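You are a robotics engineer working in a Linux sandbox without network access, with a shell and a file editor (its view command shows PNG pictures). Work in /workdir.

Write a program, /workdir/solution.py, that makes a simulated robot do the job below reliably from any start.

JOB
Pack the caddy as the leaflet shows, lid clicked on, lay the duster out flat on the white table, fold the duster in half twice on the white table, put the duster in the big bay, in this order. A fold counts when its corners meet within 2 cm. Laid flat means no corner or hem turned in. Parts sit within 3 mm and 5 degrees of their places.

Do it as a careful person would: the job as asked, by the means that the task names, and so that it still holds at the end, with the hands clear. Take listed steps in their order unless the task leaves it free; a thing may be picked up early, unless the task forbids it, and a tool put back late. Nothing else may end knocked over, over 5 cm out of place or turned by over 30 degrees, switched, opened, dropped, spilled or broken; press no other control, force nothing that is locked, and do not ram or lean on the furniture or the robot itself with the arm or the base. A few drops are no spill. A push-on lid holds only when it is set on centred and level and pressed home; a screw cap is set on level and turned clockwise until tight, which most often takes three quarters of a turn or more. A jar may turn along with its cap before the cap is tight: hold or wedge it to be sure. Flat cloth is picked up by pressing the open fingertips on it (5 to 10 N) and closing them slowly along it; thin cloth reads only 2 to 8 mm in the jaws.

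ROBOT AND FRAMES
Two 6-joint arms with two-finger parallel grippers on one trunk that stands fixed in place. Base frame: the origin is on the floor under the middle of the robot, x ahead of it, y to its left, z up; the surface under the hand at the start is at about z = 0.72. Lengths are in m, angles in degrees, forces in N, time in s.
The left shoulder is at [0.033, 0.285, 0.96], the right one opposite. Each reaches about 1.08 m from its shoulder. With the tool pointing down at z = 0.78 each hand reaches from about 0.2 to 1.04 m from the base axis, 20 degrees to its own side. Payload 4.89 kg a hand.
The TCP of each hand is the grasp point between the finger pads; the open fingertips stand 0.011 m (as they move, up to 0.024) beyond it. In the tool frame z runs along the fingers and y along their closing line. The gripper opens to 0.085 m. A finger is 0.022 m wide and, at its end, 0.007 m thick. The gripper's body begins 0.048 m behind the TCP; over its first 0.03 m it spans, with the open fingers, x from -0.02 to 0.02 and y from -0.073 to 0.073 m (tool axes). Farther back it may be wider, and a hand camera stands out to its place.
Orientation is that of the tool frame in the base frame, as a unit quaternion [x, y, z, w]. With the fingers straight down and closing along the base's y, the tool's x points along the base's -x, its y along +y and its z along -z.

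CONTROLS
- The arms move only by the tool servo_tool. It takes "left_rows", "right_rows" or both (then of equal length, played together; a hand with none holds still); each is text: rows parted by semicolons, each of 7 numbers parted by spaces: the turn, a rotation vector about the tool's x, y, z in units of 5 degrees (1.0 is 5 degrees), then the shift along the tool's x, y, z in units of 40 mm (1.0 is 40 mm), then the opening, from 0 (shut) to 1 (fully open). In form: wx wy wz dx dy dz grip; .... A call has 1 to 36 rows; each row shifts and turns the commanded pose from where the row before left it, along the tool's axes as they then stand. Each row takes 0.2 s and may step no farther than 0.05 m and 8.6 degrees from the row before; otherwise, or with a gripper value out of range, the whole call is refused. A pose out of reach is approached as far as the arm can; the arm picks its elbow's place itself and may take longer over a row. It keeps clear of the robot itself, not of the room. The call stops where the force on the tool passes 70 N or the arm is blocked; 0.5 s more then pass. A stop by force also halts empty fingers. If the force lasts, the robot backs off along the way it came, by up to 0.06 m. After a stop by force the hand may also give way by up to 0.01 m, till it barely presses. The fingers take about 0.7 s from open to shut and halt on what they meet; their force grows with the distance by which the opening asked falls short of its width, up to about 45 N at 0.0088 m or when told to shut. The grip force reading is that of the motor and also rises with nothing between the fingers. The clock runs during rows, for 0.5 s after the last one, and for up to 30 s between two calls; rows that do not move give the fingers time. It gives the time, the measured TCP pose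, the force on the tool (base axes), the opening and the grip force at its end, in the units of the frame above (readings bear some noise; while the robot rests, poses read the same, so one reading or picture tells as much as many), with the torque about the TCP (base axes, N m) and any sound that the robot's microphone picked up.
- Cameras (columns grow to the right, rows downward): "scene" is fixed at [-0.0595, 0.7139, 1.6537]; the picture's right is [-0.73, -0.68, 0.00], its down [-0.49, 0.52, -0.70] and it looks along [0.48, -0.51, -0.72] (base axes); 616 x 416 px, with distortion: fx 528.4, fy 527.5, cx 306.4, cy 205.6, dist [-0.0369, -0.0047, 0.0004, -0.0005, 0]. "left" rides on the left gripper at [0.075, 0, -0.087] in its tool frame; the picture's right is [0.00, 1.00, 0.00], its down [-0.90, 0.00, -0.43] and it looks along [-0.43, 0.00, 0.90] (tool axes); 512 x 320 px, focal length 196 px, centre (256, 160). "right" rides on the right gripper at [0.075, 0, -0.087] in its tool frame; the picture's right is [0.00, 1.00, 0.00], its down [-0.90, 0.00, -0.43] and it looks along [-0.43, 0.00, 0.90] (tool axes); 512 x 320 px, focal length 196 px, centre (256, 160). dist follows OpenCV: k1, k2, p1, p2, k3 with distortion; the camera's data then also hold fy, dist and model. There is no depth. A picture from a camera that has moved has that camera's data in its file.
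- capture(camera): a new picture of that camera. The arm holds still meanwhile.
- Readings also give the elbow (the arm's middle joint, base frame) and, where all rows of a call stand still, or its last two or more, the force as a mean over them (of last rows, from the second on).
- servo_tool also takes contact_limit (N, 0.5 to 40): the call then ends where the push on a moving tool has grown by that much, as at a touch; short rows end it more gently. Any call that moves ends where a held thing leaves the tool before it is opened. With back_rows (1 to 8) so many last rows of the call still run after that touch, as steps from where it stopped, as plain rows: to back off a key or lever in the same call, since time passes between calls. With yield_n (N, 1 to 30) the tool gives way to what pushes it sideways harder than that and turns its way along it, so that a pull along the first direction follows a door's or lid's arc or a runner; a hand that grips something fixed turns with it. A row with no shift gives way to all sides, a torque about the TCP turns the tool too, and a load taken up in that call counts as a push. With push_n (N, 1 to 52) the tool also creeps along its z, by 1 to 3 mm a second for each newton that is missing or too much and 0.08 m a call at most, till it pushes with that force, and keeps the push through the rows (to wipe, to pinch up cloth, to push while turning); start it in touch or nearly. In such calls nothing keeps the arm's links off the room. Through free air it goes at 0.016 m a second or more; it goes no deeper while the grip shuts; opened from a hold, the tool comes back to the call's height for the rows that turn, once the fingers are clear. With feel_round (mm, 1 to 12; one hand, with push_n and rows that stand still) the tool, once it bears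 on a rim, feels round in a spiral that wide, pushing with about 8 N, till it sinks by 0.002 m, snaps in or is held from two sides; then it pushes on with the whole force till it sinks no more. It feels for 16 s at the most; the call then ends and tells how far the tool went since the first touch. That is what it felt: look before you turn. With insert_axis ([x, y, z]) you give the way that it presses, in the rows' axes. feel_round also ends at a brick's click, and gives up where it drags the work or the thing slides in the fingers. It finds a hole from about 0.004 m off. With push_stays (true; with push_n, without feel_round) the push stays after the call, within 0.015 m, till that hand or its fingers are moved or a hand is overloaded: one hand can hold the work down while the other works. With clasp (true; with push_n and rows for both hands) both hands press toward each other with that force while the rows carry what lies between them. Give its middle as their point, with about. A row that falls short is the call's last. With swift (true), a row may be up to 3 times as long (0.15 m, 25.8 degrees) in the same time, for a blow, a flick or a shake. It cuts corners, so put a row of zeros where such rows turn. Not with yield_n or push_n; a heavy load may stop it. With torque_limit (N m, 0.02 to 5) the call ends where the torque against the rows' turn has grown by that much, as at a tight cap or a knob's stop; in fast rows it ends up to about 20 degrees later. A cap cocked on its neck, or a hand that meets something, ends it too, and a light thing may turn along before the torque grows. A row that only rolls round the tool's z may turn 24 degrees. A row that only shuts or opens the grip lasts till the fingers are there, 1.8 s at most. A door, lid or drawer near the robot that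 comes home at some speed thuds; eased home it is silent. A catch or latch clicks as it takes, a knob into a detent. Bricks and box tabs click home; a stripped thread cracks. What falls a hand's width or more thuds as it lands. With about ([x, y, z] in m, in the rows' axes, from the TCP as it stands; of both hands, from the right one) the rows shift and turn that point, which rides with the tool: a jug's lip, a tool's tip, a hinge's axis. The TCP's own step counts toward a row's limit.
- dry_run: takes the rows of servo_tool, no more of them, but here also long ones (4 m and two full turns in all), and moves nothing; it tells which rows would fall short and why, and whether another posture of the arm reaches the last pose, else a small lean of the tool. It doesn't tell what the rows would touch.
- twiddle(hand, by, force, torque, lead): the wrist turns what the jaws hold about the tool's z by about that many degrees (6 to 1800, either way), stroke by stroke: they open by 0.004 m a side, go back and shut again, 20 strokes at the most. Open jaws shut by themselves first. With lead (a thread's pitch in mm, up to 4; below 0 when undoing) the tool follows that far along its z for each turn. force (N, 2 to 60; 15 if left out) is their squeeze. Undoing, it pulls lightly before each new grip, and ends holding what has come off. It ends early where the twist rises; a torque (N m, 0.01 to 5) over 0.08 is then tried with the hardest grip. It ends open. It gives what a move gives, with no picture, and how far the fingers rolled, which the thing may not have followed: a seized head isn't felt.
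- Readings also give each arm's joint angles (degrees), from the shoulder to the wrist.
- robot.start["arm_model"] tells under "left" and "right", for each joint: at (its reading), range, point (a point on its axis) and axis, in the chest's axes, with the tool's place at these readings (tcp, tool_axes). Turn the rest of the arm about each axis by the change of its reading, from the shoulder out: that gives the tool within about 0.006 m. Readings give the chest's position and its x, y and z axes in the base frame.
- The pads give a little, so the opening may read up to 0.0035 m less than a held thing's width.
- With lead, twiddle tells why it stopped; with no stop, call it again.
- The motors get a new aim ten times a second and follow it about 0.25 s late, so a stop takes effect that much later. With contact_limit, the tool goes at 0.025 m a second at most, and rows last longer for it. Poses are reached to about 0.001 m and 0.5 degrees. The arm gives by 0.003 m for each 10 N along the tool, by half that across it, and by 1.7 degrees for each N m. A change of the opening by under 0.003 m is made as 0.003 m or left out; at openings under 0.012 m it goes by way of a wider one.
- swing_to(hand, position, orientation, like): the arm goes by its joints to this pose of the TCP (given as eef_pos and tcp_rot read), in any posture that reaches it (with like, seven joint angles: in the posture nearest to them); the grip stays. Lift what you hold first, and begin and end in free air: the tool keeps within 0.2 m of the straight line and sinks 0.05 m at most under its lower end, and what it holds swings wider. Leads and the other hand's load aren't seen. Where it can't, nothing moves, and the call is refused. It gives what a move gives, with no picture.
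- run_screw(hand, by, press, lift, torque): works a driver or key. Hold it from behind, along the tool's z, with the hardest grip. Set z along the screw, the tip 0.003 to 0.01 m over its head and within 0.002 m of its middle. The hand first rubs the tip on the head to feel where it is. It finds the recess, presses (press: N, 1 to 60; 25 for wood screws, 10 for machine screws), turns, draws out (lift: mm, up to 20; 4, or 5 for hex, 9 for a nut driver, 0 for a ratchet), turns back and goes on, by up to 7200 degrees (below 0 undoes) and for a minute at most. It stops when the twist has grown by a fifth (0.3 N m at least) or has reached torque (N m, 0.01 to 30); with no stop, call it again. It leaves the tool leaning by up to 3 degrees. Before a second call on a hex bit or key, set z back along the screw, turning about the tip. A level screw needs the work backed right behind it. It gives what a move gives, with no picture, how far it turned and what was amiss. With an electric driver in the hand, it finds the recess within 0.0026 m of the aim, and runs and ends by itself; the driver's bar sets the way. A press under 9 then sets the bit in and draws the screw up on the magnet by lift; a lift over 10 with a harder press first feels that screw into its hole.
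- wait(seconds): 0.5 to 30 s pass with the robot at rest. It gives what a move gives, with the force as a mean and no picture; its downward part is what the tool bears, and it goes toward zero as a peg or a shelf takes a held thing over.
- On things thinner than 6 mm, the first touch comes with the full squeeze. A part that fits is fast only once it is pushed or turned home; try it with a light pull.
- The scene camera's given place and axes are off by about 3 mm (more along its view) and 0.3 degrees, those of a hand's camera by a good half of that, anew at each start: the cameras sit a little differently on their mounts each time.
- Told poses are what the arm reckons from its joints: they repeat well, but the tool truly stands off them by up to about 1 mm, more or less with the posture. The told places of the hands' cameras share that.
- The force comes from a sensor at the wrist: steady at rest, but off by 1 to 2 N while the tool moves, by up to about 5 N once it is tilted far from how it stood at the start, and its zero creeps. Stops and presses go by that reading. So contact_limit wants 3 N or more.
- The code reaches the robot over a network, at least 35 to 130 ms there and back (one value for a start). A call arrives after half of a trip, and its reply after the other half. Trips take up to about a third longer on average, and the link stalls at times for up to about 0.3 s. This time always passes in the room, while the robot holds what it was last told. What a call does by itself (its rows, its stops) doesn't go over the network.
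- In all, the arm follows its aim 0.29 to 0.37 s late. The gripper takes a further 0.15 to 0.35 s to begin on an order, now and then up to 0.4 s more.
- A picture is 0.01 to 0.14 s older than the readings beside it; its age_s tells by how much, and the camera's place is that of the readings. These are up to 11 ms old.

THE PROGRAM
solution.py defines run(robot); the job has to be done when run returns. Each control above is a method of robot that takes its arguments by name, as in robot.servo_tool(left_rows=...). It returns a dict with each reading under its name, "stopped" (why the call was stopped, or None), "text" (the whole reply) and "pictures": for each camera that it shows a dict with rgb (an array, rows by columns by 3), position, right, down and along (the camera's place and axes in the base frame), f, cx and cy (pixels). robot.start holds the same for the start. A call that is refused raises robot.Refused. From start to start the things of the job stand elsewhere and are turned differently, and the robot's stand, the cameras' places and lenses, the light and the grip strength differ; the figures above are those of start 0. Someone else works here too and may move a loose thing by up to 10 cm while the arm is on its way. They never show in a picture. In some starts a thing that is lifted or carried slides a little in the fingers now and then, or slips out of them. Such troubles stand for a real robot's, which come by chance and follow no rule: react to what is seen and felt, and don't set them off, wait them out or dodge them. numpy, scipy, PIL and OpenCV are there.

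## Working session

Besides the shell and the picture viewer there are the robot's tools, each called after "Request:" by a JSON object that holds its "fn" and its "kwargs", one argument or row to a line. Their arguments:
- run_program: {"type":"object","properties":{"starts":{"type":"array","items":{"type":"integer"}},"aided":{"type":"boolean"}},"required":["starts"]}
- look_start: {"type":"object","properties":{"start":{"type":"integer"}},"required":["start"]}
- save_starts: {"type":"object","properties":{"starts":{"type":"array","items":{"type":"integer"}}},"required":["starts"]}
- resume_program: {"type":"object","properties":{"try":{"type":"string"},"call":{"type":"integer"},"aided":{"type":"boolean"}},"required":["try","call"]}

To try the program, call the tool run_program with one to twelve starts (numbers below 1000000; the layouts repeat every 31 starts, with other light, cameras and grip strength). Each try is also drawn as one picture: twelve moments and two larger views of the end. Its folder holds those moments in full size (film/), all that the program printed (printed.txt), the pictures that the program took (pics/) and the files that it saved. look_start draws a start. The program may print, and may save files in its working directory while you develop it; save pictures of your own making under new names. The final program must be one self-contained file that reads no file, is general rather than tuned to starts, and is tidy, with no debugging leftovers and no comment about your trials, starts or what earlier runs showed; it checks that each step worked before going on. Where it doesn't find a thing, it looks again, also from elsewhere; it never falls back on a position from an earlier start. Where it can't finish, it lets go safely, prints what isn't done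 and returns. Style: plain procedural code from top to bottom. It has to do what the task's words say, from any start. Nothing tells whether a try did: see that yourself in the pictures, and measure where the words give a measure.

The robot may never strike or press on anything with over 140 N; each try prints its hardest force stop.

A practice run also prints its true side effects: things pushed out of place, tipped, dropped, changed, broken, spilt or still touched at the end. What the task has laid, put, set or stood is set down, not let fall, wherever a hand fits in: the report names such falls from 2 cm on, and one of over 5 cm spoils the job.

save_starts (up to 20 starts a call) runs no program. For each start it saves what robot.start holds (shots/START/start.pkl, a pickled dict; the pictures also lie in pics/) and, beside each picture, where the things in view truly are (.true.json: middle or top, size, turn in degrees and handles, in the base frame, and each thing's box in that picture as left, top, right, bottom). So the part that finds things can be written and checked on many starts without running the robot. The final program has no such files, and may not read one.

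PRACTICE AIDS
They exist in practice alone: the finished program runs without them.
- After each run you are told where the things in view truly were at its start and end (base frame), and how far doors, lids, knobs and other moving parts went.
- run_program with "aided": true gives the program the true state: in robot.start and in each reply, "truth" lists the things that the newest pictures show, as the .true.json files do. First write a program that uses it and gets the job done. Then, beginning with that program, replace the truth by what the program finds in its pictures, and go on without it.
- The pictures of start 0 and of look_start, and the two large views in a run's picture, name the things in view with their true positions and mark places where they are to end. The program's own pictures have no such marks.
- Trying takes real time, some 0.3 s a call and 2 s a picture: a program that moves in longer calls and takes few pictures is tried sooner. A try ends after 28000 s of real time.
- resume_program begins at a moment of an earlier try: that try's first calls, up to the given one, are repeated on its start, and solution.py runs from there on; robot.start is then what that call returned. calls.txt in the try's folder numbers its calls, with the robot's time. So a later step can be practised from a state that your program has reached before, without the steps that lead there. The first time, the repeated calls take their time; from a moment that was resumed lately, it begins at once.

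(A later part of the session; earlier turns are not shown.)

```bash
cd /workdir; for d in runs/082_*; do echo == ${d: -3}; grep -E "^(CHECK|MEET (fold|bay)|LANDED|ROUGH|BAY|TROUBLE the corners|TROUBLE the duster does)" $d/log.txt | sed 's/TROUBLE.*/   XXX/' | tr '\n' ' ' | sed 's/CHECK/\nCHECK/g; s/BAY/\nBAY/g; s/LANDED/\nLANDED/g; s/0\.0\([0-9][0-9]\)\([0-9]\)/\1.\2/g' | cut -c1-230; echo; done
```

```text
== 470

CHECK 1 [-00.7, -00.2, -02.8, 07.1] [06.2, 05.5, 02.4, 00.7] [01.6, 00.7, 03.2, 00.9] MEET fold1 [5, 7, 329, 334, 335, 340] z[1, 1, 1, 1] 0.51 0.733 ROUGH 0 ROUGH 0 ROUGH 0 
LANDED 07.2 0.1691 
CHECK 2 [01.3, 04.5, 04.6, 11.7] [00.7, 0.002, 0.004, 02.3] [01.3, 0.001, 01.5, 00.6] MEET fold2 [3, 3, 6, 8, 8, 10] z[5, 4, 1, 1] 0.27 0.734 ROUGH 0    XXX 

== 474

CHECK 1 [-01.5, 08.3, -00.2, 15.7] [0.019, 0.008, 02.4, 03.3] [03.1, 00.9, 07.2, 13.2] MEET fold1 [21, 41, 311, 332, 332, 353] z[1, 2, 1, 9] 0.53 0.736 ROUGH 0    XXX 
CHECK 1 [-00.2, 01.3, -01.1, 07.6] [05.1, 08.5, 01.7, 01.1] [02.4, 00.7, 03.3, 0.001] MEET fold1 [5, 5, 329, 331, 334, 336] z[1, 2, 5, 1] 0.51 0.735 ROUGH 0 ROUGH 0 ROUGH 88 
LANDED 05.2 0.1664 
CHECK 2 [01.8, 04.2, 04.9, 07.5] [02.4, 00.8, 04.5, 02.6] [01.9, 01.8, 0.001, 00.7] MEET fold2 [5, 6, 6, 12, 13, 16] z[1, 2, 7, 13] 0.27 0.745 ROUGH 88 ROUGH 88 
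BAY [02.7, 0.004, -00.7, 02.5] [01.3, 06.2, 00.5, 04.4] [01.7, 00.9, 01.3, 01.6] [88.7, 89.6] ROUGH 0 MEET bay [3, 4, 7, 13, 14, 14] z[7, 8, 11, 17] 0.27 0.751 ROUGH 0 

== 475

CHECK 1 [00.5, 00.8, -02.8, 02.5] [07.6, 02.3, 01.7, 02.5] [01.6, 00.7, 02.4, 01.2] MEET fold1 [6, 9, 330, 333, 334, 337] z[1, 1, 9, 1] 0.51 0.73 ROUGH 0 ROUGH 0 ROUGH 0 
LANDED 0.006 0.1665 
CHECK 2 [01.9, 0.005, 05.1, 0.008] [00.7, 04.2, 03.6, 00.8] [01.9, 01.5, 01.4, 00.6] MEET fold2 [6, 9, 9, 9, 11, 11] z[1, 9, 1, 1] 0.27 0.738 ROUGH 0 ROUGH 0 
BAY [0.012, 04.6, 08.8, 02.5] [04.5, 03.6, 0.003, 04.8] [01.9, 00.7, 01.5, 01.2] [92.7, 89.2] ROUGH 0 MEET bay [6, 6, 7, 8, 10, 11] z[7, 14, 7, 7] 0.26 0.744 ROUGH 0 

== 477

CHECK 1 [01.2, 01.3, 01.5, 07.6] [06.3, 02.1, 01.3, 00.8] [01.6, 00.7, 02.1, 0.001] MEET fold1 [2, 5, 334, 335, 336, 337] z[4, 1, 3, 5] 0.52 0.73 ROUGH 0 ROUGH 0 ROUGH 0 
LANDED 0.011 0.1628 
CHECK 2 [04.9, 05.5, 06.4, 0.01] [01.4, 03.5, 03.1, 01.1] [01.5, 01.8, 01.7, 00.6] MEET fold2 [1, 5, 6, 9, 14, 15] z[1, 3, 1, 1] 0.26 0.74 ROUGH 0    XXX 
CHECK 1 [00.3, 03.8, 00.9, 06.9] [07.2, 06.3, 0.002, 01.3] [02.6, 00.7, 02.2, 0.001] MEET fold1 [6, 8, 329, 331, 333, 335] z[4, 9, 5, 1] 0.5 0.736 ROUGH 0 ROUGH 0 ROUGH 0 
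LANDED 0.011 0.1673 
CHECK 2 [07.1, 07.7, 09.1, 0.011] [0.002, 01.3, 0.007, 03.4] [00.6, 02.1, 01.3, 01.9] MEET fold2 [5, 5, 12, 14, 16, 17] z[1, 5, 9, 0] 0.26 0.738 ROUGH 0    XXX 

== 478

CHECK 1 [-02.8, -01.2, -01.4, 05.8] [04.8, 11.3, 02.5, 01.7] [01.8, 01.4, 0.002, 00.7] MEET fold1 [7, 15, 321, 328, 331, 338] z[1, 9, 12, 1] 0.5 0.734 ROUGH 0    XXX 
CHECK 1 [-01.7, -00.1, 01.9, 01.9] [04.6, 02.4, 01.7, 06.3] [01.1, 0.002, 0.001, 01.9] MEET fold1 [5, 6, 329, 332, 334, 337] z[5, 3, 8, 4] 0.5 0.729 ROUGH 0 ROUGH 0 ROUGH 0 
LANDED 03.8 0.1678 
CHECK 2 [03.8, 0.004, 04.7, 0.005] [01.7, 02.4, 03.8, 01.7] [01.9, 01.3, 01.7, 00.6] MEET fold2 [4, 5, 6, 19, 21, 21] z[1, 20, 2, 2] 0.27 0.74 ROUGH 0 ROUGH 0 
BAY [00.9, 03.3, 0.004, 01.7] [06.1, 00.8, 04.3, 01.6] [01.1, 01.2, 01.4, 00.8] [91.8, 92.2] ROUGH 0 MEET bay [3, 4, 6, 17, 18, 18] z[7, 23, 7, 7] 0.26 0.743 ROUGH 0 

== 479

CHECK 1 [-0.002, -00.7, -0.004, 01.7] [06.6, 06.8, 01.6, 01.2] [02.4, 0.001, 02.6, 01.1] MEET fold1 [6, 7, 329, 329, 330, 330] z[8, 7, 1, 1] 0.51 0.73 ROUGH 0 ROUGH 0 ROUGH 0 
LANDED 05.3 0.1625 
CHECK 2 [-02.1, -00.5, 02.9, 03.8] [02.2, 01.7, 01.5, 05.6] [00.6, 01.8, 00.8, 01.4] MEET fold2 [4, 4, 5, 24, 25, 26] z[2, 1, 1, 22] 0.25 0.742 ROUGH 0 ROUGH 0 
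BAY [04.5, 05.3, -02.2, 00.8] [05.9, 02.9, 04.2, 01.8] [01.1, 00.9, 01.4, 01.5] [0.095, 0.089] ROUGH 0 MEET bay [1, 3, 4, 21, 22, 23] z[8, 7, 7, 26] 0.25 0.746 ROUGH 0 
CHECK 1 [-0.008, 00.3, -09.3, 03.6] [0.008, 10.8, 02.8, 00.9] [03.1, 00.9, 14.5, 0.001] MEET fold1 [3, 6, 326, 328, 329, 331] z[1, 7, 9, 1] 0.49 0.746 ROUGH 0    XXX 

== 480

CHECK 1 [-0.004, -00.9, -10.4, 02.2] [07.1, 05.7, 01.8, 02.4] [0.002, 00.9, 06.4, 01.5] MEET fold1 [6, 11, 329, 333, 336, 340] z[2, 1, 1, 1] 0.5 0.741 ROUGH 0    XXX 
CHECK 1 [-03.3, -00.1, -14.5, 01.7] [0.007, 0.002, 02.1, 09.4] [01.7, 01.6, 01.7, 0.003] MEET fold1 [8, 20, 332, 333, 335, 335] z[1, 1, 1, 5] 0.49 0.738 ROUGH 0    XXX 
CHECK 1 [-01.2, -00.8, -06.9, 03.1] [07.3, 01.8, 01.2, 06.7] [0.001, 01.6, 00.9, 02.4] MEET fold1 [5, 7, 328, 333, 334, 339] z[2, 1, 1, 1] 0.5 0.733 ROUGH 0 ROUGH 0 ROUGH 0 
LANDED 03.3 0.1608 
CHECK 2 [-03.3, -02.3, -00.5, 03.9] [02.8, 01.6, 01.9, 02.8] [01.4, 00.8, 02.3, 00.7] MEET fold2 [6, 8, 8, 9, 9, 12] z[1, 2, 9, 9] 0.27 0.743 ROUGH 0 ROUGH 0 
BAY [01.4, 07.8, 02.5, -06.9] [02.9, 01.6, 06.8, 02.3] [02.7, 01.1, 02.4, 01.5] [0.092, 0.091] ROUGH 0 MEET bay [7, 7, 8, 8, 9, 13] z[7, 8, 14, 16] 0.25 0.749 ROUGH 0 

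== 482

CHECK 1 [-0.001, 00.2, -08.2, 03.6] [07.7, 01.5, 00.4, 05.8] [0.001, 07.1, 01.1, 02.2] MEET fold1 [1, 5, 331, 332, 335, 336] z[2, 1, 1, 2] 0.5 0.737 ROUGH 0    XXX 
CHECK 1 [-18.4, 05.5, -04.2, 06.5] [09.3, 02.2, 02.1, 08.9] [00.8, 13.2, 00.9, 02.7] MEET fold1 [3, 6, 328, 330, 334, 336] z[1, 1, 1, 1] 0.49 0.749 ROUGH 0    XXX 
CHECK 1 [00.5, 02.2, 00.1, 06.3] [08.5, 08.4, 01.4, 00.6] [01.9, 0.001, 01.2, 0.001] MEET fold1 [4, 13, 329, 332, 336, 339] z[1, 1, 1, 1] 0.51 0.735 ROUGH 0 ROUGH 0 ROUGH 0 
LANDED 08.7 0.1639 
CHECK 2 [00.5, 03.1, 05.2, 08.4] [01.4, 01.2, 01.9, 01.9] [01.4, 00.9, 00.8, 00.7] MEET fold2 [1, 5, 15, 16, 16, 16] z[1, 1, 14, 14] 0.27 0.736 ROUGH 0 ROUGH 0 
BAY [10.2, 05.4, 08.1, -02.4] [01.8, 01.1, 02.5, 00.6] [0.001, 00.9, 01.8, 00.8] [0.092, 90.7] ROUGH 0 MEET bay [1, 2, 14, 14, 14, 15] z[7, 7, 17, 16] 0.25 0.743 ROUGH 0 

== 483

CHECK 1 [-02.3, 00.6, -0.002, 02.8] [05.7, 05.3, 01.8, 00.7] [02.1, 00.7, 02.2, 01.7] MEET fold1 [6, 11, 328, 331, 332, 335] z[1, 1, 6, 11] 0.51 0.731 ROUGH 0 ROUGH 0 ROUGH 0 
LANDED 05.8 0.1662 
CHECK 2 [01.6, 03.6, 0.007, 07.3] [02.6, 01.3, 02.2, 02.2] [00.7, 01.7, 00.8, 01.1] MEET fold2 [4, 7, 9, 9, 10, 10] z[10, 1, 2, 2] 0.26 0.734 ROUGH 0 ROUGH 0 
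BAY [05.8, 08.1, 02.6, 07.8] [03.7, 03.8, 03.3, 03.5] [01.3, 01.6, 00.8, 01.5] [92.8, 90.9] ROUGH 0 MEET bay [1, 5, 7, 8, 10, 11] z[13, 7, 7, 9] 0.26 0.743 ROUGH 0 
CHECK 1 [-0.016, -07.5, -00.4, 0.015] [10.9, 18.6, 07.9, 01.2] [03.2, 0.002, 09.3, 00.9] MEET fold1 [10, 26, 317, 327, 334, 344] z[3, 7, 1, 1] 0.49 0.743 ROUGH 0    XXX 

== 484

CHECK 1 [-01.4, -00.3, -03.9, 0.006] [06.9, 01.9, 01.5, 06.8] [00.9, 02.8, 00.7, 03.2] MEET fold1 [2, 9, 329, 331, 337, 339] z[2, 1, 1, 3] 0.5 0.734 ROUGH 0 ROUGH 0 ROUGH 878 ROUGH 0 
LANDED 0.019 0.1552    XXX 
CHECK 1 [-01.4, -00.1, 01.1, 05.8] [06.8, 07.9, 01.1, 0.001] [01.8, 00.8, 02.3, 01.3] MEET fold1 [1, 15, 332, 333, 335, 336] z[1, 15, 3, 3] 0.5 0.735 ROUGH 0 ROUGH 0 ROUGH 0 
LANDED 04.8 0.1716    XXX 

== 485

CHECK 1 [00.3, 01.4, -00.8, 03.6] [04.6, 05.2, 02.4, 01.4] [02.5, 00.9, 02.7, 00.7] MEET fold1 [2, 6, 329, 331, 334, 336] z[1, 2, 2, 1] 0.51 0.729 ROUGH 0 ROUGH 0 ROUGH 0 
LANDED 02.6 0.1636 
CHECK 2 [-01.1, 01.9, 02.1, 05.5] [01.1, 02.3, 00.3, 02.5] [01.3, 0.001, 01.6, 00.6] MEET fold2 [3, 4, 5, 6, 9, 10] z[11, 6, 2, 1] 0.25 0.734 ROUGH 0 ROUGH 0 
BAY [-01.6, 04.3, 02.9, -00.2] [03.1, 01.8, 02.7, 01.8] [01.5, 00.9, 01.8, 01.2] [98.1, 94.6] ROUGH 0 MEET bay [1, 5, 5, 6, 11, 11] z[17, 12, 7, 7] 0.26 0.742 ROUGH 0 
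CHECK 1 [-03.7, -01.4, -00.1, 10.3] [04.6, 0.001, 02.4, 10.5] [01.2, 03.6, 01.2, 01.5] MEET fold1 [7, 14, 326, 333, 335, 342] z[2, 1, 1, 3] 0.51 0.738 ROUGH 0    XXX 
CHECK 1 [-01.7, 01.2, -04.8, 07.1] [09.8, 08.6, 02.7, 00.6] [03.2, 01.3, 03.3, 01.3] MEET fold1 [4, 6, 330, 332, 334, 336] z[1, 1, 1, 1] 0.5 0.733 ROUGH 0 ROUGH 0 ROUGH 0 
LANDED 10.5 0.1637 
CHECK 2 [00.5, 0.002, 05.1, 10.5] [01.6, 02.4, 03.7, 03.3] [01.1, 0.001, 01.2, 00.8] MEET fold2 [2, 7, 7, 9, 9, 12] z[9, 3, 2, 1] 0.27 0.733 ROUGH 0    XXX 

== 486

CHECK 1 [-03.4, -00.9, -03.8, 02.8] [05.3, 01.1, 01.9, 05.8] [01.4, 03.9, 00.9, 0.002] MEET fold1 [6, 8, 328, 330, 332, 334] z[1, 5, 9, 1] 0.5 0.734 ROUGH 0 ROUGH 0 ROUGH 0 
LANDED 04.2 0.168 
CHECK 2 [-0.001, 0.002, 02.4, 03.6] [02.2, 01.3, 04.1, 00.7] [01.4, 00.7, 01.5, 00.5] MEET fold2 [2, 3, 4, 13, 14, 15] z[1, 2, 2, 10] 0.27 0.736 ROUGH 0 ROUGH 0 
BAY [-01.2, 00.6, 01.9, 04.3] [09.3, 00.6, 02.7, 03.5] [01.2, 01.1, 00.7, 01.8] [0.087, 0.091] ROUGH 0 MEET bay [1, 5, 6, 11, 14, 14] z[7, 7, 7, 14] 0.26 0.74 ROUGH 0 
CHECK 1 [-01.4, 00.2, -0.004, 03.6] [06.8, 06.7, 01.1, 01.1] [0.002, 01.2, 03.4, 00.9] MEET fold1 [3, 3, 332, 333, 335, 336] z[1, 1, 2, 1] 0.5 0.734 ROUGH 0 ROUGH 0 ROUGH 0 
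LANDED 06.4 0.1702    XXX 
```

```bash
cd /workdir; awk '/^LAY 81/,/TROUBLE/' runs/082_start470/log.txt | grep -v -E "press_evenly|SHARE" | cut -c1-250 | head -60; echo; awk '/^LAY 142/,/TROUBLE the duster is not/' runs/082_start475/log.txt | grep -v -E "press_evenly|SHARE" | cut -c1-250 | head -50
```

```text
LAY 81 [1.7412, 0.262, 0.0, -0.977] cost 2.9587 way [1.0, 0.0] spin 0.43 [0.703, -0.1272, 0.752, -89.6718, 0.0, 0.0] [0.701, -0.3882, 0.752, -89.6718, 0.0, 0.0]
#330 640.5 take_hold<lay_out_flat   L19[0.7041 -0.1257 0.8000|-89.6 -0.1 0.2] F[-0.1, 0.8, -0.1] w0.0612 R19[0.7001 -0.3868 0.8018|-89.8 -0.3 -0.0] F[-0.7, 0.2, 0.8] w0.0572
   K [[659, -414, 721], [637, -160, 723], [718, -48, 726], [664, -147, 721]]
   K [[659, -414, 721], [637, -160, 723], [718, -48, 726], [664, -147, 721]]
   K [[659, -414, 721], [638, -159, 727], [718, -48, 726], [664, -147, 721]]
#333 648.4 in_turns<pinch<take_hold<lay_out_flat {'push_n': 12, 'push_stays': True}  L16[0.7004 -0.1284 0.7454|-90.1 7.5 0.2] F[-3.0, 0.0, 10.1] w0.0056 T[-0.04, 0.03, -0.01]
   K [[658, -409, 721], [673, -141, 725], [721, -46, 731], [701, -144, 724]]
#334 649.6 pinch<take_hold<lay_out_flat   L2[0.7038 -0.1278 0.7460|-89.6 -0.1 -0.1] F[-0.1, 1.1, 2.5] w0.0052 T[-0.11, -0.11, -0.01]
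   K [[658, -408, 721], [673, -140, 732], [720, -44, 730], [702, -143, 725]]
#335 650.6 set_jaws<pinch<take_hold<lay_out_flat   L1[0.7038 -0.1279 0.7460|-89.6 -0.1 -0.1] F[-0.1, 1.0, 2.7] w0.0052 T[-0.08, -0.13, -0.01]
   K [[658, -408, 721], [673, -140, 732], [720, -44, 730], [702, -144, 725]]
PINCH left 0.0608 0.0009 [0.0, 0.0] 0.0052
#336 capture 82 left pinch<take_hold<lay_out_flat [[0.658, -0.408, 0.721], [0.673, -0.14, 0.732], [0.72, -0.044, 0.73], [0.702, -0.144, 0.725]] 0.32 0.755
   K [[658, -408, 721], [673, -140, 732], [720, -44, 730], [702, -144, 725]]
   K [[659, -408, 721], [673, -140, 732], [720, -44, 730], [702, -143, 725]]
#339 658.6 in_turns<pinch<take_hold<lay_out_flat {'push_n': 12, 'push_stays': True}  R15[0.6984 -0.3883 0.7450|-89.8 7.5 -0.1] F[-2.6, 1.1, 11.1] w0.0020 T[-0.01, 0.03, 0.01]
   K [[700, -407, 720], [673, -140, 732], [720, -44, 730], [702, -143, 725]]
#340 659.8 pinch<take_hold<lay_out_flat   R2[0.7017 -0.3883 0.7465|-89.6 0.2 0.3] F[-1.1, 0.3, 1.1] w0.0020 T[-0.06, -0.17, 0.0]
   K [[696, -405, 720], [673, -140, 732], [720, -44, 730], [702, -143, 725]]
#341 660.7 set_jaws<pinch<take_hold<lay_out_flat   R1[0.7016 -0.3884 0.7466|-89.7 0.3 0.3] F[-0.9, 0.4, 1.5] w0.0020 T[-0.07, -0.15, 0.0]
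   K [[695, -405, 720], [673, -140, 732], [720, -44, 730], [702, -143, 725]]
PINCH right 0.057 0.0009 [0.0, 0.0] 0.002
#342 capture 83 right pinch<take_hold<lay_out_flat [[0.695, -0.405, 0.72], [0.673, -0.14, 0.732], [0.72, -0.044, 0.73], [0.702, -0.143, 0.725]] 0.3 0.755
#343 665.5 carry_through<hang_and_lay   L19[0.4136 -0.0540 1.0677|-89.0 0.0 -0.2] F[0.1, 0.3, -0.7] w0.0032 R19[0.4157 -0.3110 1.0707|-89.1 -0.2 -0.2] F[0.0, 0.6, 0.5] w0.0020
   K [[407, -323, 1037], [383, -64, 1073], [413, 14, 983], [413, -70, 1046]]
#344 668.1 drawn_taut<hang_and_lay<lay_out_flat {'contact_limit': 3}  L20[0.4138 -0.0346 1.0689|-89.0 0.0 -0.2] F[-0.3, -1.3, -0.3] w0.0032 R20[0.4153 -0.3306 1.0705|-89.1 -0.2 -0.2] F[-0.2, 2.5, 0.8] w0.0020
   K [[406, -342, 1037], [383, -56, 1062], [428, 28, 978], [413, -51, 1048]] stopped in row 10 (right hand): the force on the tool changed by as much as was asked; the commanded pose now lies on the row's line, as far along as the tool got
SPAN 0.258 0.288 stopped in row 10 (right hand): the force on the tool changed by as much as was asked; the commanded pose now lies on the row's line, as far along as the tool got
#345 669.5 carry_through<hang_and_lay   L3[0.4139 -0.0376 1.0687|-89.0 -0.1 -0.1] F[-0.2, 0.3, -0.6] w0.0032 R3[0.4137 -0.3263 1.0687|-89.1 -0.2 -0.2] F[-0.2, 0.7, -0.2] w0.0020
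   K [[404, -338, 1035], [383, -56, 1065], [425, 27, 979], [413, -54, 1048]]
#346 675.7 carry_through<hang_and_lay   L27[0.7957 -0.0385 0.7543|-89.6 0.2 0.3] F[-0.9, -0.3, 2.4] w0.0032 R27[0.7948 -0.3249 0.7521|-89.6 -0.2 0.3] F[-1.2, 0.2, 1.5] w0.0020
   K [[783, -337, 721], [764, -56, 751], [752, 39, 721], [795, -55, 733]]
#347 capture 84 left let_go<hang_and_lay<lay_out_flat [[0.783, -0.337, 0.721], [0.764, -0.056, 0.751], [0.752, 0.039, 0.721], [0.795, -0.055, 0.733]] 0.23 0.765
#348 capture 85 right let_go<hang_and_lay<lay_out_flat [[0.783, -0.337, 0.721], [0.764, -0.056, 0.751], [0.752, 0.039, 0.721], [0.795, -0.055, 0.733]] 0.23 0.765
#349 682.7 let_go<hang_and_lay<lay_out_flat<stow_duster   L6[0.8153 -0.0381 0.7514|-89.6 -0.1 0.4] F[-0.6, 0.5, -0.5] w0.0400 R6[0.8149 -0.3250 0.7502|-89.6 -0.2 0.4] F[0.8, -0.4, 0.2] w0.0404
   K [[785, -332, 724], [830, -81, 766], [751, 40, 721], [801, -48, 730]]
#350 683.9 let_go<hang_and_lay   L2[0.8153 -0.0378 0.8010|-89.6 0.1 0.4] F[-0.2, 0.3, -1.0] w0.0400 R2[0.8144 -0.3250 0.8000|-89.6 -0.2 0.4] F[-0.2, -0.6, -0.1] w0.0404
   K [[785, -332, 724], [887, -56, 721], [751, 40, 721], [801, -48, 730]]
#351 capture 86 left let_go<hang_and_lay<lay_out_flat [[0.785, -0.332, 0.724], [0.887, -0.056, 0.721], [0.751, 0.04, 0.721], [0.801, -0.048, 0.73]] 0.37 0.755
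#352 capture 87 right let_go<hang_and_lay<lay_out_flat [[0.785, -0.332, 0.724], [0.887, -0.056, 0.721], [0.751, 0.04, 0.721], [0.801, -0.048, 0.73]] 0.37 0.755
#353 686.1 stroke_flat<let_go   L6[0.7575 -0.0393 0.7547|-89.4 4.5 0.3] F[0.1, 0.9, 0.3] w0.0128
   K [[784, -331, 724], [887, -56, 721], [754, 40, 721], [801, -44, 734]]
#354 687.9 stroke_flat<let_go<hang_and_lay<lay_out_flat {'push_n': 8, 'push_stays': True}  L5[0.7586 -0.0397 0.7461|-89.6 4.6 0.3] F[-2.1, 2.4, 10.4] w0.0132
   K [[783, -331, 724], [887, -56, 721], [755, 41, 721], [802, -46, 738]]
#355 693.4 stroke_flat<let_go<hang_and_lay<lay_out_flat {'push_n': 8}  L15[0.7961 -0.0391 0.7285|-89.8 1.3 0.5] F[-1.0, -0.3, 7.9] w0.0864
   K [[779, -331, 724], [904, -63, 721], [789, 36, 721], [836, -48, 729]]
#356 695.1 stroke_flat<let_go   L2[0.7959 -0.0387 0.7744|-89.7 1.1 0.5] F[-0.2, 0.4, -1.0] w0.0760
   K [[779, -331, 724], [905, -65, 722], [798, 19, 721], [830, -45, 744]]
#357 capture 88 left stroke_flat<let_go<hang_and_lay [[0.779, -0.331, 0.724], [0.905, -0.065, 0.722], [0.798, 0.019, 0.721], [0.831, -0.043, 0.743]] 0.34 0.78
#358 697.2 stroke_flat<let_go   R6[0.7567 -0.3256 0.7540|-89.5 4.1 0.3] F[-0.7, 0.6, 1.1] w0.0132
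   K [[779, -331, 725], [905, -65, 722], [799, 18, 721], [835, -30, 730]]
#359 699.0 stroke_flat<let_go<hang_and_lay<lay_out_flat {'push_n': 8, 'push_stays': True}  R5[0.7569 -0.3255 0.7451|-89.5 4.1 0.3] F[-0.4, 0.6, 1.8] w0.0136
   K [[779, -331, 725], [905, -65, 722], [799, 18, 721], [835, -30, 730]]
#360 703.2 stroke_flat<let_go<hang_and_lay<lay_out_flat {'push_n': 8}  R15[0.7942 -0.3249 0.7311|-89.6 0.7 0.1] F[-5.4, -0.8, 9.7] w0.0856
   K [[841, -331, 720], [906, -64, 721], [799, 18, 721], [835, -30, 730]]
#361 704.3 stroke_flat<let_go   R2[0.7947 -0.3254 0.7778|-89.7 1.0 0.5] F[-0.4, 0.4, 0.5] w0.0840
   K [[822, -333, 721], [906, -64, 721], [799, 18, 721], [835, -30, 730]]
#362 capture 89 right stroke_flat<let_go<hang_and_lay [[0.822, -0.333, 0.721], [0.906, -0.064, 0.721], [0.799, 0.018, 0.721], [0.835, -0.03, 0.73]] 0.33 0.785
#363 709.5 overhead<look_at_duster   L21[0.4507 0.4518 1.0776|0.0 -0.2 -0.1] F[0.0, 0.3, -1.0] w0.0844 R21[0.7328 -0.1815 1.1108|0.2 -10.0 -0.4] F[-0.7, -0.1, 0.7] w0.0840
#364 capture 90 right overhead<look_at_duster<lay_out_flat [[0.561, 0.391, 0.751], [0.466, 0.387, 0.84], [0.41, 0.459, 1.011], [0.498, 0.502, 0.874]] 0.14 1.077

LAY 142 [1.1386, 0.2979, 1.0, -1.415] cost 1.9898 way [1.0, 0.0] spin -63.1664 [0.4941, -0.1187, 0.752, -26.7201, 0.0, 0.0] [0.7572, -0.2517, 0.752, -26.7201, 0.0, 0.0]
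#574 1084.6 take_hold<lay_out_flat   L18[0.4934 -0.1190 0.8006|-26.8 -0.2 0.2] F[-0.9, -0.4, -0.1] w0.0341 R18[0.7585 -0.2530 0.8021|-26.3 0.1 -0.2] F[-0.4, 0.1, -0.3] w0.0337
   K [[713, 41, 724], [459, -157, 734], [744, -288, 732], [580, -235, 724]]
   K [[713, 41, 724], [455, -157, 729], [744, -288, 732], [580, -235, 724]]
   K [[713, 41, 724], [453, -157, 721], [743, -288, 732], [581, -235, 724]]
#577 1089.3 in_turns<pinch<take_hold<lay_out_flat {'push_n': 12, 'push_stays': True}  L9[0.4879 -0.1344 0.7447|-26.8 0.1 -0.1] F[-0.2, -0.2, 0.3] w0.0273 T[0.08, 0.0, -0.05]
   K [[700, 49, 723], [457, -156, 721], [744, -288, 732], [581, -235, 724]] stopped in row 3 (left hand): the held thing left the tool; the commanded pose is now the measured one
#578 1090.4 pinch<take_hold<lay_out_flat   L2[0.4875 -0.1346 0.7523|-26.8 0.1 -0.1] F[-0.8, -0.1, 0.3] w0.0011 T[0.05, -0.08, -0.06]
   K [[699, 50, 723], [466, -154, 725], [744, -288, 732], [582, -233, 723]]
#579 1091.3 set_jaws<pinch<take_hold<lay_out_flat   L1[0.4875 -0.1346 0.7523|-26.8 0.1 -0.1] F[-0.5, -0.2, 0.3] w0.0011 T[0.07, -0.02, -0.06]
   K [[699, 50, 723], [466, -154, 725], [744, -288, 732], [582, -233, 723]]
PINCH left 0.034 0.0 [0.0, 0.0] 0.0011
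#580 capture 143 left pinch<take_hold<lay_out_flat [[0.699, 0.05, 0.723], [0.466, -0.154, 0.725], [0.744, -0.288, 0.732], [0.582, -0.233, 0.723]] 0.47 0.754
   K [[699, 50, 723], [467, -154, 725], [744, -286, 725], [582, -234, 723]]
   K [[699, 50, 723], [467, -154, 725], [744, -286, 721], [584, -236, 722]]
   K [[699, 50, 723], [467, -154, 725], [744, -286, 721], [584, -236, 722]]
   K [[699, 50, 723], [467, -154, 725], [744, -286, 721], [584, -236, 722]]
   K [[699, 50, 723], [467, -154, 725], [745, -286, 721], [584, -236, 722]]
   K [[699, 50, 723], [467, -154, 725], [745, -286, 721], [584, -236, 722]]
#587 1103.2 in_turns<pinch<take_hold<lay_out_flat {'push_n': 12, 'push_stays': True}  R9[0.7601 -0.2499 0.7457|-26.6 -2.6 -5.4] F[-0.2, -0.7, 14.7] w0.0029 T[0.04, 0.01, 0.01]
   K [[699, 50, 723], [466, -155, 723], [761, -257, 721], [595, -230, 721]]
#588 1104.3 pinch<take_hold<lay_out_flat   R2[0.7576 -0.2515 0.7468|-26.6 -0.1 0.0] F[0.6, -0.7, 1.6] w0.0029 T[0.01, 0.07, 0.0]
   K [[699, 50, 723], [466, -154, 723], [760, -257, 722], [595, -230, 721]]
#589 1105.1 set_jaws<pinch<take_hold<lay_out_flat   R1[0.7576 -0.2515 0.7468|-26.6 -0.1 -0.1] F[0.4, -0.7, 1.3] w0.0029 T[0.0, 0.04, -0.01]
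   K [[699, 50, 723], [466, -154, 723], [760, -257, 722], [595, -230, 721]]
PINCH right 0.034 -0.0022 [0.0, 0.0] 0.0029
#590 capture 144 right pinch<take_hold<lay_out_flat [[0.699, 0.05, 0.723], [0.466, -0.154, 0.723], [0.76, -0.257, 0.722], [0.595, -0.23, 0.721]] 0.45 0.754
#591 1110.5 carry_through<hang_and_lay   L23[0.3147 0.0016 1.0684|-89.7 -0.2 -0.0] F[-0.4, -1.0, -0.5] w0.0004 R23[0.3146 -0.2900 1.0683|-89.9 -0.2 0.2] F[0.2, -0.1, -0.3] w0.0029
   K [[353, -104, 778], [295, 15, 1021], [304, -287, 1035], [271, -143, 998]]
TROUBLE the duster slipped
#592 1111.6 drop_everything<lay_out_flat<stow_duster   L2[0.3144 0.0016 1.1001|-89.7 -0.2 -0.0] F[-0.7, -0.9, -0.8] w0.0004 R2[0.3147 -0.2901 1.0993|-89.9 -0.2 0.2] F[-0.3, 0.5, -0.6] w0.0029
   K [[343, -104, 808], [294, 15, 1052], [304, -287, 1066], [271, -143, 1030]]
#593 1113.7 drop_everything<lay_out_flat<stow_duster   L17[0.3720 0.1918 1.0932|-51.8 0.1 -0.1] F[-0.6, -0.6, 0.2] w0.0000 R17[0.4749 -0.2287 1.1003|-89.9 -0.2 0.2] F[-0.9, -0.5, -0.3] w0.0024
   K [[580, -217, 782], [464, -165, 786], [465, -225, 1065], [448, -176, 966]] stopped in row 8 (left hand): the held thing left the tool; the commanded pose is now the measured one
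#594 1117.4 drop_everything<lay_out_flat<stow_duster   R15[0.2547 -0.2285 0.7601|-89.8 -4.3 -4.0] F[-0.1, -0.1, 0.0] w0.0024
   K [[491, -225, 737], [400, -156, 721], [243, -226, 723], [327, -176, 661]]
#595 1119.7 set_jaws<drop_everything<lay_out_flat<stow_duster   L2[0.3721 0.1921 1.0932|-51.8 0.0 0.0] F[-0.4, -0.4, -0.6] w0.0601 R2[0.2546 -0.2285 0.7601|-90.0 -4.4 -3.9] F[-0.2, 0.0, -0.5] w0.0605
   K [[237, -71, 46], [309, -9, 2], [552, -165, 1], [350, -169, 5]]
#596 1121.2 drop_everything<lay_out_flat<stow_duster   L4[0.3721 0.1919 1.0932|-51.8 0.0 0.0] F[-0.5, -0.4, -0.3] w0.0601 R4[0.2553 -0.2284 0.8597|-89.9 -4.3 -4.0] F[-0.5, -0.3, -0.5] w0.0605
   K [[237, -71, 46], [309, -9, 2], [552, -165, 1], [350, -169, 5]]
#597 1125.3 overhead<look_at_duster   L17[0.4498 0.4505 1.0795|0.0 -0.1 0.0] F[-0.8, -0.1, -0.4] w0.0847 R17[0.6319 -0.1425 1.1100|-0.1 -10.2 0.0] F[-0.4, 0.7, -0.8] w0.0851
#598 capture 145 right overhead<look_at_duster<lay_out_flat [[0.237, -0.071, 0.046], [0.309, -0.009, 0.002], [0.552, -0.165, 0.001], [0.35, -0.169, 0.005]] 0.42 0.046
#599 1126.8 overhead<look_at_duster   L3[0.4500 0.4499 1.0796|0.0 -0.1 0.0] F[-0.7, -0.3, -0.2] w0.0847 R3[0.6314 -0.1437 1.1411|-0.2 -10.2 0.0] F[-0.4, 0.3, -0.4] w0.0851
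#600 capture 146 right overhead<look_at_duster<lay_out_flat [[0.237, -0.071, 0.046], [0.309, -0.009, 0.002], [0.552, -0.165, 0.001], [0.35, -0.169, 0.005]] 0.42 0.046
#601 1128.5 overhead<look_at_duster   L4[0.4501 0.4500 1.0795|0.0 -0.1 0.0] F[-0.4, 0.0, -0.1] w0.0847 R4[0.6308 -0.1430 1.2217|0.5 -9.6 -0.0] F[-0.9, 0.1, -1.1] w0.0851
#602 capture 147 right overhead<look_at_duster<lay_out_flat [[0.237, -0.071, 0.046], [0.309, -0.009, 0.002], [0.552, -0.165, 0.001], [0.35, -0.169, 0.005]] 0.42 0.046
TROUBLE the duster is not to be seen
```

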